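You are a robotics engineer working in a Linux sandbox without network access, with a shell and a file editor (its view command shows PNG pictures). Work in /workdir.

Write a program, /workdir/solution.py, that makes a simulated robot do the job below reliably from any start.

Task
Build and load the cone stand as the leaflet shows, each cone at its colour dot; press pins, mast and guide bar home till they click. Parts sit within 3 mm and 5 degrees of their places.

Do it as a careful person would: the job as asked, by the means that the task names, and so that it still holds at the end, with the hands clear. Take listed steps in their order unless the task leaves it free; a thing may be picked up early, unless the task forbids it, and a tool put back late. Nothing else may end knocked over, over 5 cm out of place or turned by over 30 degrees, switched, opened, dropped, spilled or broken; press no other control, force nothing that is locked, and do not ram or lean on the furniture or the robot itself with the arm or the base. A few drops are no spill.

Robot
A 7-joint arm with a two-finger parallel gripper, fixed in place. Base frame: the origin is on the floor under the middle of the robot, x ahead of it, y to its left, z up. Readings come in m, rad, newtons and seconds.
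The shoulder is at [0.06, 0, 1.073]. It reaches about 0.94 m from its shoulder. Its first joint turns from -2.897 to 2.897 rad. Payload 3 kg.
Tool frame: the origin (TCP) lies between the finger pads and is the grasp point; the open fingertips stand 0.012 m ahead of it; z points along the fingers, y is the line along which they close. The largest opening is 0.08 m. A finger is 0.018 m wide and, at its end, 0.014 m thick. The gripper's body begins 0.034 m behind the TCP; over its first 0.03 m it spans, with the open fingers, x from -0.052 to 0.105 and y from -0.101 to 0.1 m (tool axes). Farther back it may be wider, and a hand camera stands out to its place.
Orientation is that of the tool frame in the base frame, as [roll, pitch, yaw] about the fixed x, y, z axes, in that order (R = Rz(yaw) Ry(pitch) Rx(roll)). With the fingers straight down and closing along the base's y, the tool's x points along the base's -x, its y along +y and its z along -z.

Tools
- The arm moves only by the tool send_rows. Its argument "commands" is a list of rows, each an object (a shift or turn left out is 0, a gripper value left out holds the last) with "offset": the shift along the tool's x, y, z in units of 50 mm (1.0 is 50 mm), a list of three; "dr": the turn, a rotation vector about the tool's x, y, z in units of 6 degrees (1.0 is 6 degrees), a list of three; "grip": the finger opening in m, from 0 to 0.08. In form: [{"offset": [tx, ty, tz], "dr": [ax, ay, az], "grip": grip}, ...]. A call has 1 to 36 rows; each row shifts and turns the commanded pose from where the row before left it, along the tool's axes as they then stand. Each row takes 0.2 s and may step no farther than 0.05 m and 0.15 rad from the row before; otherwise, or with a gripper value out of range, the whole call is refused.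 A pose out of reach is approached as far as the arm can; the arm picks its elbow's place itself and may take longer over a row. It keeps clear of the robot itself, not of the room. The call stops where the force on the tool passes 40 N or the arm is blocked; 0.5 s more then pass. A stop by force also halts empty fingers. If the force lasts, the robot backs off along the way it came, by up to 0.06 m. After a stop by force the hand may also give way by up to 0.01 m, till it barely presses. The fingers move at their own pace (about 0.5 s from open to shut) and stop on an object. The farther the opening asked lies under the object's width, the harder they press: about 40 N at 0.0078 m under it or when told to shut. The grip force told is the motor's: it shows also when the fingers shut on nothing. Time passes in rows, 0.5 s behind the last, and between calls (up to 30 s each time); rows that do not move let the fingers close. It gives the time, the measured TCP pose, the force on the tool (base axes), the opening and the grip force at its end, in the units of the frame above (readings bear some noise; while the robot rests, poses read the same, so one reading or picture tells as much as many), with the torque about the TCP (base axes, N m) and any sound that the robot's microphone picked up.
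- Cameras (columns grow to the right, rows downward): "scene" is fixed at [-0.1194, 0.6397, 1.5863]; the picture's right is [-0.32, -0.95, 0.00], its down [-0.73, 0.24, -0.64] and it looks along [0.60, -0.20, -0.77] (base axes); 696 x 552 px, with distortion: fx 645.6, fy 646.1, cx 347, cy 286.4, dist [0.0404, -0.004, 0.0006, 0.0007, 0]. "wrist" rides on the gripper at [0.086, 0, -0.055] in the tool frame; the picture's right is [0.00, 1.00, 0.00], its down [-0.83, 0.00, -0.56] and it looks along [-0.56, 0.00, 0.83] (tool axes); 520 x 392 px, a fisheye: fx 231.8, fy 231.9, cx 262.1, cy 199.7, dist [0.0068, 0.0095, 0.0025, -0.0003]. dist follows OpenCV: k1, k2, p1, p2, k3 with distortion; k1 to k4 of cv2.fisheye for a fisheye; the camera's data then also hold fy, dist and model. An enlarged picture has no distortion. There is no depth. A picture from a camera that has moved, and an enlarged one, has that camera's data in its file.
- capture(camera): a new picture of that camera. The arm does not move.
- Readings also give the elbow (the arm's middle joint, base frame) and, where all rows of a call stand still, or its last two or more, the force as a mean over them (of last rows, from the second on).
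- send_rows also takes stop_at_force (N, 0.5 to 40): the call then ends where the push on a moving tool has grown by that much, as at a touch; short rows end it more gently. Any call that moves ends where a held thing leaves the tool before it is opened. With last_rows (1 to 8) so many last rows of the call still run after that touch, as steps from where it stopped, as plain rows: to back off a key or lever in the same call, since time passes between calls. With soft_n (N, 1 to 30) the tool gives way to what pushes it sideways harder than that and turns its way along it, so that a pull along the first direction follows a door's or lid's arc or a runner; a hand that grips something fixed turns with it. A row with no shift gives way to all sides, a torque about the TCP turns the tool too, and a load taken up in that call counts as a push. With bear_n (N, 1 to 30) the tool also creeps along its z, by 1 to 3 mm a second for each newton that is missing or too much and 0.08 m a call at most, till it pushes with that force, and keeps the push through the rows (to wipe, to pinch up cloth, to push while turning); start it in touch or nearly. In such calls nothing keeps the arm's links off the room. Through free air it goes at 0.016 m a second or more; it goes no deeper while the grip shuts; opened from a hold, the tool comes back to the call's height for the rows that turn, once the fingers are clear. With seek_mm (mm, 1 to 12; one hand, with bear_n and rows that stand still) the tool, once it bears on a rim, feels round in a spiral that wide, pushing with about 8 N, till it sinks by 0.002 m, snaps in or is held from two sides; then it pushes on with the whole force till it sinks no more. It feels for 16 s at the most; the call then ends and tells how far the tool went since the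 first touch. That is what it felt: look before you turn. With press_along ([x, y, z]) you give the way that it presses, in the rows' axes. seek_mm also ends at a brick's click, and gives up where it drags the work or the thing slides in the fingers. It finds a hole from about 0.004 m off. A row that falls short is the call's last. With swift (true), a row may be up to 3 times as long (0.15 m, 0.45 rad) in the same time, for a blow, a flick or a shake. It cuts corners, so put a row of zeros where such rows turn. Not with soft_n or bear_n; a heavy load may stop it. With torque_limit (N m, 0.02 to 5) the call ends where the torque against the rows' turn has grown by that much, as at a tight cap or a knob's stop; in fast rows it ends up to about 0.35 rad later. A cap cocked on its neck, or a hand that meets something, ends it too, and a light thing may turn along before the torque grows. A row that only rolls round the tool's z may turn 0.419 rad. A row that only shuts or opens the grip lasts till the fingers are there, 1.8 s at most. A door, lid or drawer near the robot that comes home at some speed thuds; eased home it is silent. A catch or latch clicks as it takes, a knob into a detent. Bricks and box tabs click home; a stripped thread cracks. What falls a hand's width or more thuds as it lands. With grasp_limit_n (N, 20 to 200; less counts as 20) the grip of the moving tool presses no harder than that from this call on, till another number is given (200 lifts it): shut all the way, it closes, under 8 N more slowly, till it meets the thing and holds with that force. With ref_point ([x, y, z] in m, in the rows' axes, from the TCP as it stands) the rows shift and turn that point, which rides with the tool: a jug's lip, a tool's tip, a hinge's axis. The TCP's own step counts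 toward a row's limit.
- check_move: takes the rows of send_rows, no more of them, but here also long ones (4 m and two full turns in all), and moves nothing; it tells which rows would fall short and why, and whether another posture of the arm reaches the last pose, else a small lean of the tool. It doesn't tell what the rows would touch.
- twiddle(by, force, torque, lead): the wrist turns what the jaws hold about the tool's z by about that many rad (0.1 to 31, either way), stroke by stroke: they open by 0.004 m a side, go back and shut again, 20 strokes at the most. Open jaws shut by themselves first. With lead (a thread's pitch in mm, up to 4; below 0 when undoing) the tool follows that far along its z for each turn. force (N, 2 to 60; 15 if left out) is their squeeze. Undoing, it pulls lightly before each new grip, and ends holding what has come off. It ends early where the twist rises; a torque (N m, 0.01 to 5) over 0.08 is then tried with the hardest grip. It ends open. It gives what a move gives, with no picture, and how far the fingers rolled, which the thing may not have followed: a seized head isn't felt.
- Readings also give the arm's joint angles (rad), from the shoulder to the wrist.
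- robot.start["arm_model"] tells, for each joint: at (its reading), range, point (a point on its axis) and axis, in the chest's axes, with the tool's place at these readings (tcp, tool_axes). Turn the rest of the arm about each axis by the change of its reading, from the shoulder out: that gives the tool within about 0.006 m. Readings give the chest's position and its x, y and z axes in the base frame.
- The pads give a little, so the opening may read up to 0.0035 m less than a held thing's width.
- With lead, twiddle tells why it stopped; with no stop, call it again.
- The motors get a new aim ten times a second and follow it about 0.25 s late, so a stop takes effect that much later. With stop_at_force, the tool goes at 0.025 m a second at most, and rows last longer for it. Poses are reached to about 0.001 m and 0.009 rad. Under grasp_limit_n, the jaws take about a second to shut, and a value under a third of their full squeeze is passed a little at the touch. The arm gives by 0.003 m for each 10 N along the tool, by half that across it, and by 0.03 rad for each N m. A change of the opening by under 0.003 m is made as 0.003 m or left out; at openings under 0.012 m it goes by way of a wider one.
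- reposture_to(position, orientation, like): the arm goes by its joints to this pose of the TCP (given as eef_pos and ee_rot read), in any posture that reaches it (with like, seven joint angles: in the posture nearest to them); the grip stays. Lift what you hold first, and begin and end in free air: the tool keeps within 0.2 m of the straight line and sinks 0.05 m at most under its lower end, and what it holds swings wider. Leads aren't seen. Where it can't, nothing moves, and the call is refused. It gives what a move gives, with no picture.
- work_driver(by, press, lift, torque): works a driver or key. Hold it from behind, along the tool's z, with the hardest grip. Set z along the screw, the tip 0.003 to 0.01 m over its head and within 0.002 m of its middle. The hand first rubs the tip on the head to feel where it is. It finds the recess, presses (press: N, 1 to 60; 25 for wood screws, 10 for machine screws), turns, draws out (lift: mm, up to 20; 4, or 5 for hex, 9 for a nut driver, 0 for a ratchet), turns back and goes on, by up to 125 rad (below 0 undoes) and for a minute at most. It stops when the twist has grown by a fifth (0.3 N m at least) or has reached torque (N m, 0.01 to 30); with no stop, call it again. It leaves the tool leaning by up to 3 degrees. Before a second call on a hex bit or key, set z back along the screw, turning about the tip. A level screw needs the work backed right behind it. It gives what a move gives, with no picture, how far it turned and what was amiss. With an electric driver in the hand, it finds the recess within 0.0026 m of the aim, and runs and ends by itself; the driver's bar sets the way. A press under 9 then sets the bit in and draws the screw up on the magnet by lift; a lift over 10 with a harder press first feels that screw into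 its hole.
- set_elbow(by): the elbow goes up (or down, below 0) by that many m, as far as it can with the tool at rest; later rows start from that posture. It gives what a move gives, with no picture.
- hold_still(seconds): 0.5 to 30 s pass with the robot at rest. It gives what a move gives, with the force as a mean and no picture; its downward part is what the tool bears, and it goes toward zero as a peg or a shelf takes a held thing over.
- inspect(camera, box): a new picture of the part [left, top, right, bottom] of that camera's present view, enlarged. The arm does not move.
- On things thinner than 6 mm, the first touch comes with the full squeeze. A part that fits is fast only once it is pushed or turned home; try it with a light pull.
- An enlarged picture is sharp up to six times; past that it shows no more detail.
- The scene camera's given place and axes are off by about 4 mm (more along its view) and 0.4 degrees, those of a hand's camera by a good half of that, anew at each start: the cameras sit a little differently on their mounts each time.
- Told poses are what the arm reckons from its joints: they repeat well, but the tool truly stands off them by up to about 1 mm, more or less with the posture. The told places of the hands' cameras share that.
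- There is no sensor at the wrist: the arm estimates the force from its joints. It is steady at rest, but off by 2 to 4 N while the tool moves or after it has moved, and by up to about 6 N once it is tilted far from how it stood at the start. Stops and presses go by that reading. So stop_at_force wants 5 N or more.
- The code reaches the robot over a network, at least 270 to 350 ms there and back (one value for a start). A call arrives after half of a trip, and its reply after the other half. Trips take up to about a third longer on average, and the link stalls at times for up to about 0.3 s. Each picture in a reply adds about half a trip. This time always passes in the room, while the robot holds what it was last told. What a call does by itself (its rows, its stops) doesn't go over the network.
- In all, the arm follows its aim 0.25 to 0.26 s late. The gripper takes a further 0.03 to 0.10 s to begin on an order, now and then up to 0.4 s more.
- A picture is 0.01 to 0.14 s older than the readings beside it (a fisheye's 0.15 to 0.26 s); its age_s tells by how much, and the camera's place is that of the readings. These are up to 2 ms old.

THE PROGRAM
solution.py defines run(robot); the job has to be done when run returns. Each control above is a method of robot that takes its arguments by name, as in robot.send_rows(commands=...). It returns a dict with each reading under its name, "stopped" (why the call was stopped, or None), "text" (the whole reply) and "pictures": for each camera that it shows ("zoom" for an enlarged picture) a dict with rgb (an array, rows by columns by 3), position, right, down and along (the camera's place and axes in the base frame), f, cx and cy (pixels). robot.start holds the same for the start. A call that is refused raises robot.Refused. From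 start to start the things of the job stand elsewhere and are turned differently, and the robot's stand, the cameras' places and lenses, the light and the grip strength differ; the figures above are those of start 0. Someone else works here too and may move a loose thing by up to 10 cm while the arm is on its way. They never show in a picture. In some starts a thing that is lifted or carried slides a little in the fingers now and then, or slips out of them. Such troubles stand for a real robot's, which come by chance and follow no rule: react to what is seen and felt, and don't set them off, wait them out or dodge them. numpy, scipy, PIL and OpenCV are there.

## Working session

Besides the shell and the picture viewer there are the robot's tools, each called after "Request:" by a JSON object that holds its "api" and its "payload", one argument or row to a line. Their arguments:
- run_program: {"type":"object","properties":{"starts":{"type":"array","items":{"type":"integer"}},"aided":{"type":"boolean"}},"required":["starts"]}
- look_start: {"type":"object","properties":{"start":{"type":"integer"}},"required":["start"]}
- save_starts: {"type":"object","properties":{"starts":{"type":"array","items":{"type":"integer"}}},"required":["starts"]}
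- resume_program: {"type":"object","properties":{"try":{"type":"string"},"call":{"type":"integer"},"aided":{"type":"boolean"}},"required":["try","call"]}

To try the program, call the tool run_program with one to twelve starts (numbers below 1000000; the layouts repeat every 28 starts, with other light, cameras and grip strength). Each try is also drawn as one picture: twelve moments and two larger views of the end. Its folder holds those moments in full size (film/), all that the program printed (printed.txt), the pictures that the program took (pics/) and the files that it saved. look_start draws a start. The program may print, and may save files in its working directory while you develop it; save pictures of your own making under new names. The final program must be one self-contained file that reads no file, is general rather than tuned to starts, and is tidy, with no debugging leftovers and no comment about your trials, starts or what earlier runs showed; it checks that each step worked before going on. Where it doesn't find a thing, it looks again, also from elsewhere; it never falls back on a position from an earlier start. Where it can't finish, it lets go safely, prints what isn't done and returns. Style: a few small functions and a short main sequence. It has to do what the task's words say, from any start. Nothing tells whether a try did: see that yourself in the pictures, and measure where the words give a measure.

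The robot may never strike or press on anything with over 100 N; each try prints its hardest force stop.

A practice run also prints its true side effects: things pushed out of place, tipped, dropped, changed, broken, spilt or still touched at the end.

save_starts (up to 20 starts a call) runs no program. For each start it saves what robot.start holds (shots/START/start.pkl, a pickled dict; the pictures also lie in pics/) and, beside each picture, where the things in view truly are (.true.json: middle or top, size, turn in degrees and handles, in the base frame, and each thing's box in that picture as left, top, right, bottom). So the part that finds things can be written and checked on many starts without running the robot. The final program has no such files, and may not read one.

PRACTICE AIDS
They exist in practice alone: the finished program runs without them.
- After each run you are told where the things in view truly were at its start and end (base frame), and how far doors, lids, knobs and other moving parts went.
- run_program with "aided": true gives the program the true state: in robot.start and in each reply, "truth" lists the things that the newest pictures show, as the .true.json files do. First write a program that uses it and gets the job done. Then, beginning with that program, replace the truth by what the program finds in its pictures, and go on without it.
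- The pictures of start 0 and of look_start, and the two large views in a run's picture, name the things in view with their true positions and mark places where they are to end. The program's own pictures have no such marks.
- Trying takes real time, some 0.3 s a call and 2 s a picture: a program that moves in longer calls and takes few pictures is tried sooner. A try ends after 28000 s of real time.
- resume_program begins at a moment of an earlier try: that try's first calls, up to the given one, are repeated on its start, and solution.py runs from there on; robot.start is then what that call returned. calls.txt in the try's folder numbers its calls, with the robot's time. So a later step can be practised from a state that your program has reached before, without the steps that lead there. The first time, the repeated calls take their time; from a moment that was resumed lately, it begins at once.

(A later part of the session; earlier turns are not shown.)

View /workdir/w/a.png

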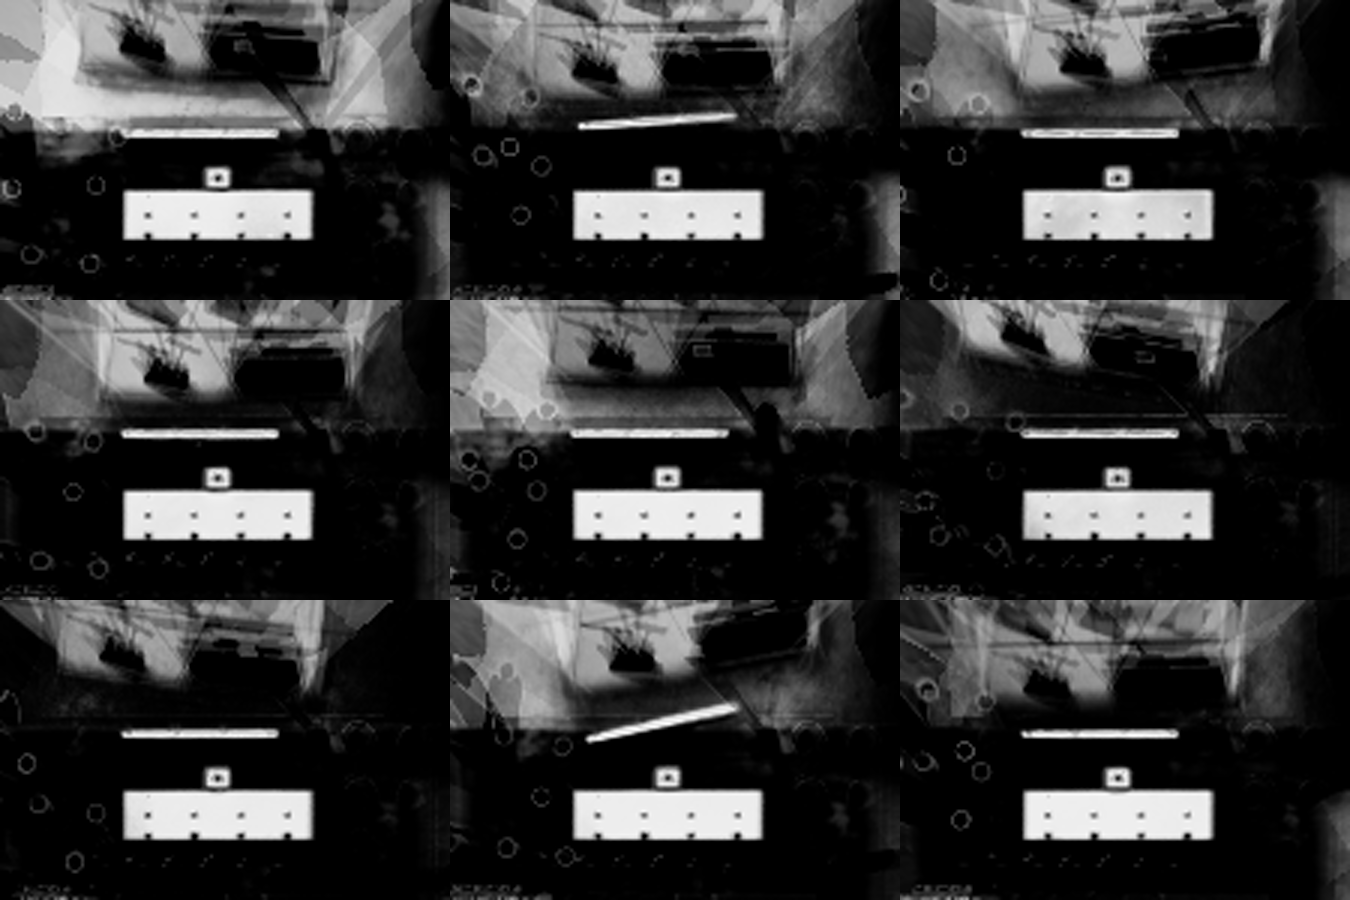

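```bash
cd /workdir; cat w/e3.py | head -70; cut -c1-220 runs/008_start0/printed.txt | head -70
```

```text
import pickle
np.set_printoptions(precision=4,suppress=True,linewidth=170)
KEYS={'stopped', 'text', 'time_s', 'eef_pos', 'ee_rot', 'ft_force', 'torque', 'gripper_width', 'gripper_force', 'joint angles', 'elbow', "joints allow a turn about the tool's z of", 'chest position', 'chest axes', 'truth', 'pictures','mean force'}
class A:
    def __init__(s,robot):
        s.robot=robot; s.r=robot.start; s.aim=s.meas(); s.log=[]
    def meas(s): return Pose(s.r['eef_pos'],Rotation.from_euler('xyz',s.r['ee_rot']).as_matrix())
    def go(s,p,R=None,grip=None,step=0.04,rest=1,**kw):
        b=Pose(p,s.aim.R if R is None else R)
        path=between(s.aim,b,step=step)+[b]*rest
        rows=as_rows([s.aim]+path)
        if grip is not None: rows[0]['grip']=grip
        s.r=s.robot.send_rows(commands=rows,**kw); s.aim=b; m=s.meas()
        print('go',b.p,'err',(m.p-b.p)*1e3,'F',s.r['ft_force'],'w',s.r['gripper_width'],s.r['gripper_force'],s.r['stopped'],s.r['time_s'],{k:v for k,v in s.r.items() if k not in KEYS})
        if s.r['stopped'] or any('reach' in k for k in s.r) or 'bear_n' in kw: s.aim=m
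    def up(s,d,**kw): s.go(s.aim.p+Z*d,**kw)
    def zoom(s,P,tag):
        v=View(dict(position=(s.aim@LENS).p,right=(s.aim@LENS).R[:,0],down=(s.aim@LENS).R[:,1],along=(s.aim@LENS).R[:,2],f=231.8,cx=262.1,cy=199.7,dist=[0.0068,0.0095,0.0025,-0.0003],model='fisheye'))
        u=v.pixels(np.array(P)); lo=np.maximum(u.min(0)-6,0); hi=np.minimum(u.max(0)+6,[520,392])
        z=s.robot.inspect(camera='wrist',box=[int(lo[0]),int(lo[1]),int(hi[0]),int(hi[1])])['pictures']['zoom']
        s.log.append((tag,z,{k:v for k,v in s.r.items() if k!='pictures'})); pickle.dump(s.log,open('log.pkl','wb'))
    def hand(s,tag,x,y,z): s.zoom(s.aim(grid(x,y,z)),tag)
K=Pose([0.4814,0.4886,0.749],turn(Z*-45*DEG))
k=lambda *a:K(np.array(a)*MM)
def run(robot):
    a=A(robot); F=facing(45*DEG)
    a.go(k(0,-101,200),F,grip=0.03)
    a.go(k(15,-101,110)); a.up(-0.035,rest=2); a.go(a.aim.p,grip=0,rest=4); a.up(0.06)
    a.go(k(38.5,0,22+75+10),rest=3); a.hand('pin',[-.006,.006],[-.01,.01],[-.015,.09])
    a.up(-0.035,stop_at_force=10); a.hand('pin2',[-.006,.006],[-.01,.01],[-.015,.09])
    for i in range(8): a.up(-0.002,rest=2)
    a.hand('pin3',[-.006,.006],[-.01,.01],[-.015,.09])
    a.go(a.aim.p,grip=0.03,rest=3); a.up(0.05); a.zoom([k(38.5,0,22),k(38.5,0,110)],'pin4')
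    # pad
    a.go(k(234,38,200),facing(45*DEG,0),grip=0.075); a.go(k(234,38,60)); a.go(k(234,38,16),rest=2,stop_at_force=10); a.go(a.aim.p,grip=0,rest=5,grasp_limit_n=20); a.up(0.12)
    a.go(k(38.5,0,120),rest=3); a.hand('pad',[-.03,.03],[-.03,.03],[-.005,.04])
    a.go(k(38.5,0,62),stop_at_force=8); a.hand('pad2',[-.03,.03],[-.03,.03],[-.005,.04])
    a.go(a.aim.p,grip=0.075,rest=3); a.up(0.09);a.zoom([k(38.5,0,22),k(38.5,0,110),k(0,0,22),k(70,0,22)],'pad3')
    # holder
    h=np.array([0.537,0.318,0.749])
    a.go(h+Z*0.14,grip=0.05); a.go(h+Z*0.028,rest=2); a.go(a.aim.p,grip=0,rest=5,grasp_limit_n=40); a.up(0.12)
    a.go(k(38.5,0,135),rest=3); a.hand('holder',[-.02,.02],[-.02,.02],[-.015,.05])
    a.go(k(38.5,0,62),stop_at_force=8); a.hand('holder2',[-.03,.03],[-.03,.03],[-.015,.04])
    a.go(a.aim.p,grip=0.05,rest=3); a.up(0.09);a.zoom([k(38.5,0,22),k(38.5,0,110),k(0,0,22),k(70,0,22)],'holder3')
    # cone
    h=np.array([0.236,0.584,0.749])
    a.up(0.05);a.go(h+Z*0.2,grip=0.066); a.go(h+Z*0.083,rest=2); a.go(a.aim.p,grip=0,rest=5); a.up(0.13)
    a.go(k(38.5,0,200),rest=3); a.hand('cone',[-.03,.03],[-.03,.03],[-.03,.11])
    a.go(k(38.5,0,105),stop_at_force=8); a.hand('cone2',[-.03,.03],[-.03,.03],[-.03,.11])
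    a.go(a.aim.p,grip=0.066,rest=3); a.up(0.09);a.zoom([k(38.5,0,22),k(38.5,0,150),k(0,0,22),k(70,0,22)],'cone3')
    # mast
    h=np.array([0.689,0.463,0.749])
    a.up(0.07,grip=0.035);a.go(h+Z*0.26,facing(45*DEG,10*DEG)); a.go(h+Z*0.198,rest=2); a.go(a.aim.p,grip=0,rest=5,grasp_limit_n=200); a.up(0.05)
    a.go(k(0,57.3,32+198+10),rest=3); a.zoom([a.aim.p+Z*.02,a.aim.p-Z*0.22],'mast');a.zoom([a.aim.p-Z*.16,a.aim.p-Z*0.22,k(30,57,32),k(-30,57,32)],'mast1')
    a.up(-0.045,stop_at_force=10);a.zoom([a.aim.p-Z*.14,k(30,57,32),k(-30,57,32)],'mast2')
    for i in range(8): a.up(-0.002,rest=2)
    a.go(a.aim.p,grip=0.03,rest=3); a.up(0.05); a.zoom([k(0,57,22),k(0,57,230)],'mast4')
    robot.capture(camera='scene')
go [0.41   0.4172 0.949 ] err [-0.5822  0.1178 -0.5   ] F [1.2, -0.3, 0.3] w 0.0304 0.1 None 3.1 {}
go [0.4206 0.4066 0.859 ] err [ 0.1112 -0.2756 -0.2   ] F [0.2, -0.3, 0.5] w 0.0304 0.0 None 4.9 {}
go [0.4206 0.4066 0.824 ] err [-0.0888 -0.3756 -0.2   ] F [0.7, -0.7, 1.0] w 0.0304 0.1 None 6.3 {}
go [0.4206 0.4066 0.824 ] err [-0.1888 -0.4756 -0.2   ] F [0.7, -0.7, 1.1] w 0.008 39.9 None 8.3 {}
go [0.4206 0.4066 0.884 ] err [-0.6888 -0.3756  0.4   ] F [0.6, -0.5, -0.2] w 0.008 40.1 None 9.8 {}
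go [0.5086 0.4614 0.856 ] err [-0.6236 -0.4764 -0.6   ] F [-2.1, -0.4, 0.7] w 0.008 39.7 None 12.0 {}
go [0.5086 0.4614 0.821 ] err [0.2764 0.5236 8.8   ] F [0.0, 0.7, 2.2] w 0.008 39.8 stopped in row 2: the force on the tool changed by as much as was asked; the commanded pose now lies on the row's line, as far along as 
go [0.5089 0.4619 0.8278] err [0.1 0.  2. ] F [-0.6, 0.0, 4.9] w 0.008 40.3 None 16.8 {}
go [0.5089 0.4619 0.8258] err [0.4 0.2 3.9] F [-1.6, -1.0, 8.7] w 0.008 40.1 None 18.2 {}
go [0.5089 0.4619 0.8238] err [0.9 0.7 5.6] F [-2.9, -2.7, 12.6] w 0.008 39.7 None 19.7 {}
go [0.5089 0.4619 0.8218] err [0.8 0.9 7.6] F [-1.3, -1.9, 15.2] w 0.008 40.4 None 21.1 {}
go [0.5089 0.4619 0.8198] err [1.1 1.  9.6] F [-3.9, -3.1, 19.4] w 0.008 39.8 None 22.5 {}
go [0.5089 0.4619 0.8178] err [ 1.3  1.  11.7] F [-3.6, -4.3, 23.1] w 0.008 40.3 None 23.9 {}
go [0.5089 0.4619 0.8158] err [ 1.3  1.1 13.7] F [-3.5, -3.7, 26.3] w 0.008 39.6 None 25.4 {}
go [0.5089 0.4619 0.8138] err [ 1.5  1.4 15.6] F [-4.3, -4.5, 30.0] w 0.008 40.0 None 26.8 {}
go [0.5089 0.4619 0.8138] err [ 1.4  1.5 15.6] F [0.1, 0.8, 0.4] w 0.03 0.1 None 29.9 {}
go [0.5089 0.4619 0.8638] err [ 0.4  0.3 -0.2] F [-0.3, -0.4, 0.5] w 0.03 0.0 None 31.4 {}
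go [0.6737 0.35   0.949 ] err [ 0.967  -0.1071 -0.1   ] F [1.0, 0.6, 0.4] w 0.0756 0.1 None 34.3 {}
go [0.6737 0.35   0.809 ] err [ 0.067  -0.1071  0.    ] F [0.1, 0.7, 0.8] w 0.0756 0.1 None 36.3 {}
go [0.6737 0.35   0.765 ] err [-0.033  -0.5071 -0.3   ] F [0.0, 0.2, 0.3] w 0.0756 0.1 None 39.3 {}
go [0.6737 0.35   0.765 ] err [ 0.267  -0.8071 -0.1   ] F [-0.1, 0.5, 0.7] w 0.0357 17.3 None 42.9 {}
go [0.6737 0.35   0.885 ] err [ 0.067   0.3929 -0.6   ] F [0.0, 0.9, 0.4] w 0.0357 17.2 None 44.7 {}
go [0.5086 0.4614 0.869 ] err [ 0.1764 -0.4764 -0.4   ] F [1.0, 0.0, -0.1] w 0.0357 16.6 None 47.3 {}
go [0.5086 0.4614 0.811 ] err [ 0.1764  0.2236 36.2   ] F [-0.1, -1.1, 2.0] w 0.0357 17.1 stopped in row 1: the force on the tool changed by as much as was asked; the commanded pose now lies on the row's line, as far alo
go [0.5088 0.4616 0.8472] err [0.1 0.  0. ] F [0.2, -1.0, 1.5] w 0.0749 0.0 None 52.2 {}
go [0.5088 0.4616 0.9372] err [-0.1  0.   0.2] F [0.0, 0.0, 1.2] w 0.0749 0.1 None 54.0 {}
go [0.537 0.318 0.889] err [-0.8 -0.6 -0.2] F [0.8, 0.6, 0.5] w 0.0498 0.0 None 56.5 {}
go [0.537 0.318 0.777] err [-0.2 -0.2 -0.4] F [0.5, -0.5, 1.2] w 0.0498 0.0 None 58.5 {}
go [0.537 0.318 0.777] err [-0.2 -0.2 -0.3] F [0.5, -0.5, 1.2] w 0.0308 40.0 None 60.8 {}
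go [0.537 0.318 0.897] err [-0.6  0.  -0.4] F [0.0, 0.0, 1.4] w 0.0308 40.1 None 62.6 {}
go [0.5086 0.4614 0.884 ] err [-0.4236 -0.3764 -0.5   ] F [1.2, 0.1, -0.4] w 0.0308 40.2 None 65.0 {}
go [0.5086 0.4614 0.811 ] err [ 0.0764 -0.2764  0.4   ] F [0.5, -0.3, 1.7] w 0.0308 40.0 None 69.4 {}
go [0.5086 0.4614 0.811 ] err [ 0.0764 -0.3764  0.4   ] F [0.4, -0.3, 1.9] w 0.0498 0.1 None 71.8 {}
go [0.5086 0.4614 0.901 ] err [-0.1236 -0.5764 -0.1   ] F [-1.0, 0.1, 0.9] w 0.0498 0.1 None 73.6 {}
go [0.5086 0.4614 0.951 ] err [-0.1236 -0.3764  0.    ] F [0.3, -1.1, 0.3] w 0.0498 0.2 None 75.5 {}
go [0.236 0.584 0.949] err [0.2 1.6 0.6] F [-0.6, 0.3, 2.0] w 0.0657 0.1 None 78.3 {}
go [0.236 0.584 0.832] err [0.1 1.4 0.2] F [0.9, 0.2, 1.4] w 0.0657 0.1 None 80.3 {}
go [0.236 0.584 0.832] err [0.3 1.2 0.5] F [1.4, 1.0, 1.3] w 0.0445 39.6 None 82.6 {}
go [0.236 0.584 0.962] err [0.3 0.6 0.5] F [-0.3, 2.3, 0.4] w 0.0445 40.0 None 84.6 {}
go [0.5086 0.4614 0.949 ] err [-0.1236  0.5236  0.1   ] F [1.1, 0.9, -1.4] w 0.0445 39.6 None 87.8 {}
go [0.5086 0.4614 0.854 ] err [-0.1236  1.1236  8.1   ] F [-1.7, 0.5, 1.0] w 0.0445 39.6 stopped in row 5: the force on the tool changed by as much as was asked; the commanded pose now lies on the row's line, as far alon
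go [0.5085 0.4625 0.8621] err [ 0.1 -0.1  0.1] F [-1.0, 0.2, 0.0] w 0.0665 0.1 None 95.2 {}
go [0.5085 0.4625 0.9521] err [ 0.  -0.1 -0.4] F [0.5, 0.3, -1.0] w 0.0665 0.2 None 97.0 {}
go [0.5085 0.4625 1.0221] err [ 0.   0.1 -0.2] F [0.8, 0.3, 0.3] w 0.0353 0.1 None 99.2 {}
go [0.689 0.463 1.009] err [ 0.2 -0.8 -0.2] F [-1.3, -0.9, 0.0] w 0.0353 0.1 None 101.4 {}
go [0.689 0.463 0.947] err [ 0.5 -0.8 -0.1] F [-0.6, 0.0, 2.9] w 0.0353 0.1 None 103.2 {}
go [0.689 0.463 0.947] err [ 0.5 -0.8  0.2] F [-0.4, 0.0, 2.8] w 0.0122 39.8 None 105.4 {}
go [0.689 0.463 0.997] err [ 0.3 -0.9 -0.3] F [1.0, 0.8, 0.1] w 0.0122 39.7 None 106.8 {}
go [0.5219 0.5291 0.989 ] err [ 0.1828 -0.5172  0.1   ] F [0.8, 0.3, 0.1] w 0.0122 40.0 None 109.5 {}
go [0.5219 0.5291 0.944 ] err [-0.1172  0.0828 10.2   ] F [1.8, 0.0, 2.1] w 0.0122 40.1 stopped in row 2: the force on the tool changed by as much as was asked; the commanded pose now lies on the row's line, as far along
go [0.5218 0.5292 0.9522] err [0.1 0.1 2. ] F [1.6, -0.4, 4.9] w 0.0122 40.0 None 115.0 {}
go [0.5218 0.5292 0.9502] err [ 0.3 -0.1  3.9] F [1.8, -0.2, 7.7] w 0.0122 39.9 None 116.4 {}
go [0.5218 0.5292 0.9482] err [0.8 0.  6. ] F [0.7, -0.3, 11.4] w 0.0122 40.0 None 117.8 {}
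go [0.5218 0.5292 0.9462] err [ 1.  -0.1  7.9] F [0.6, -0.4, 14.3] w 0.0122 40.0 None 119.2 {}
go [0.5218 0.5292 0.9442] err [1.3 0.2 9.8] F [0.4, -0.6, 17.4] w 0.0122 40.2 None 120.7 {}
go [0.5218 0.5292 0.9422] err [ 0.4  0.3 11.1] F [-1.2, -1.8, 17.8] w 0.0122 40.3 None 122.1 {'heard': 'snap'}
go [0.5218 0.5292 0.9402] err [ 0.5  0.3 13.1] F [-2.0, -2.5, 21.0] w 0.0122 40.0 None 123.5 {}
go [0.5218 0.5292 0.9382] err [ 0.6  0.4 15. ] F [-2.7, -3.4, 24.3] w 0.0122 39.9 None 124.9 {}
go [0.5218 0.5292 0.9382] err [ 0.4  0.3 15. ] F [1.1, -0.6, 1.0] w 0.03 0.0 None 127.4 {}
go [0.5218 0.5292 0.9882] err [ 0.1 -0.8 -0.6] F [0.2, 0.6, 0.4] w 0.03 0.0 None 128.8 {}
```

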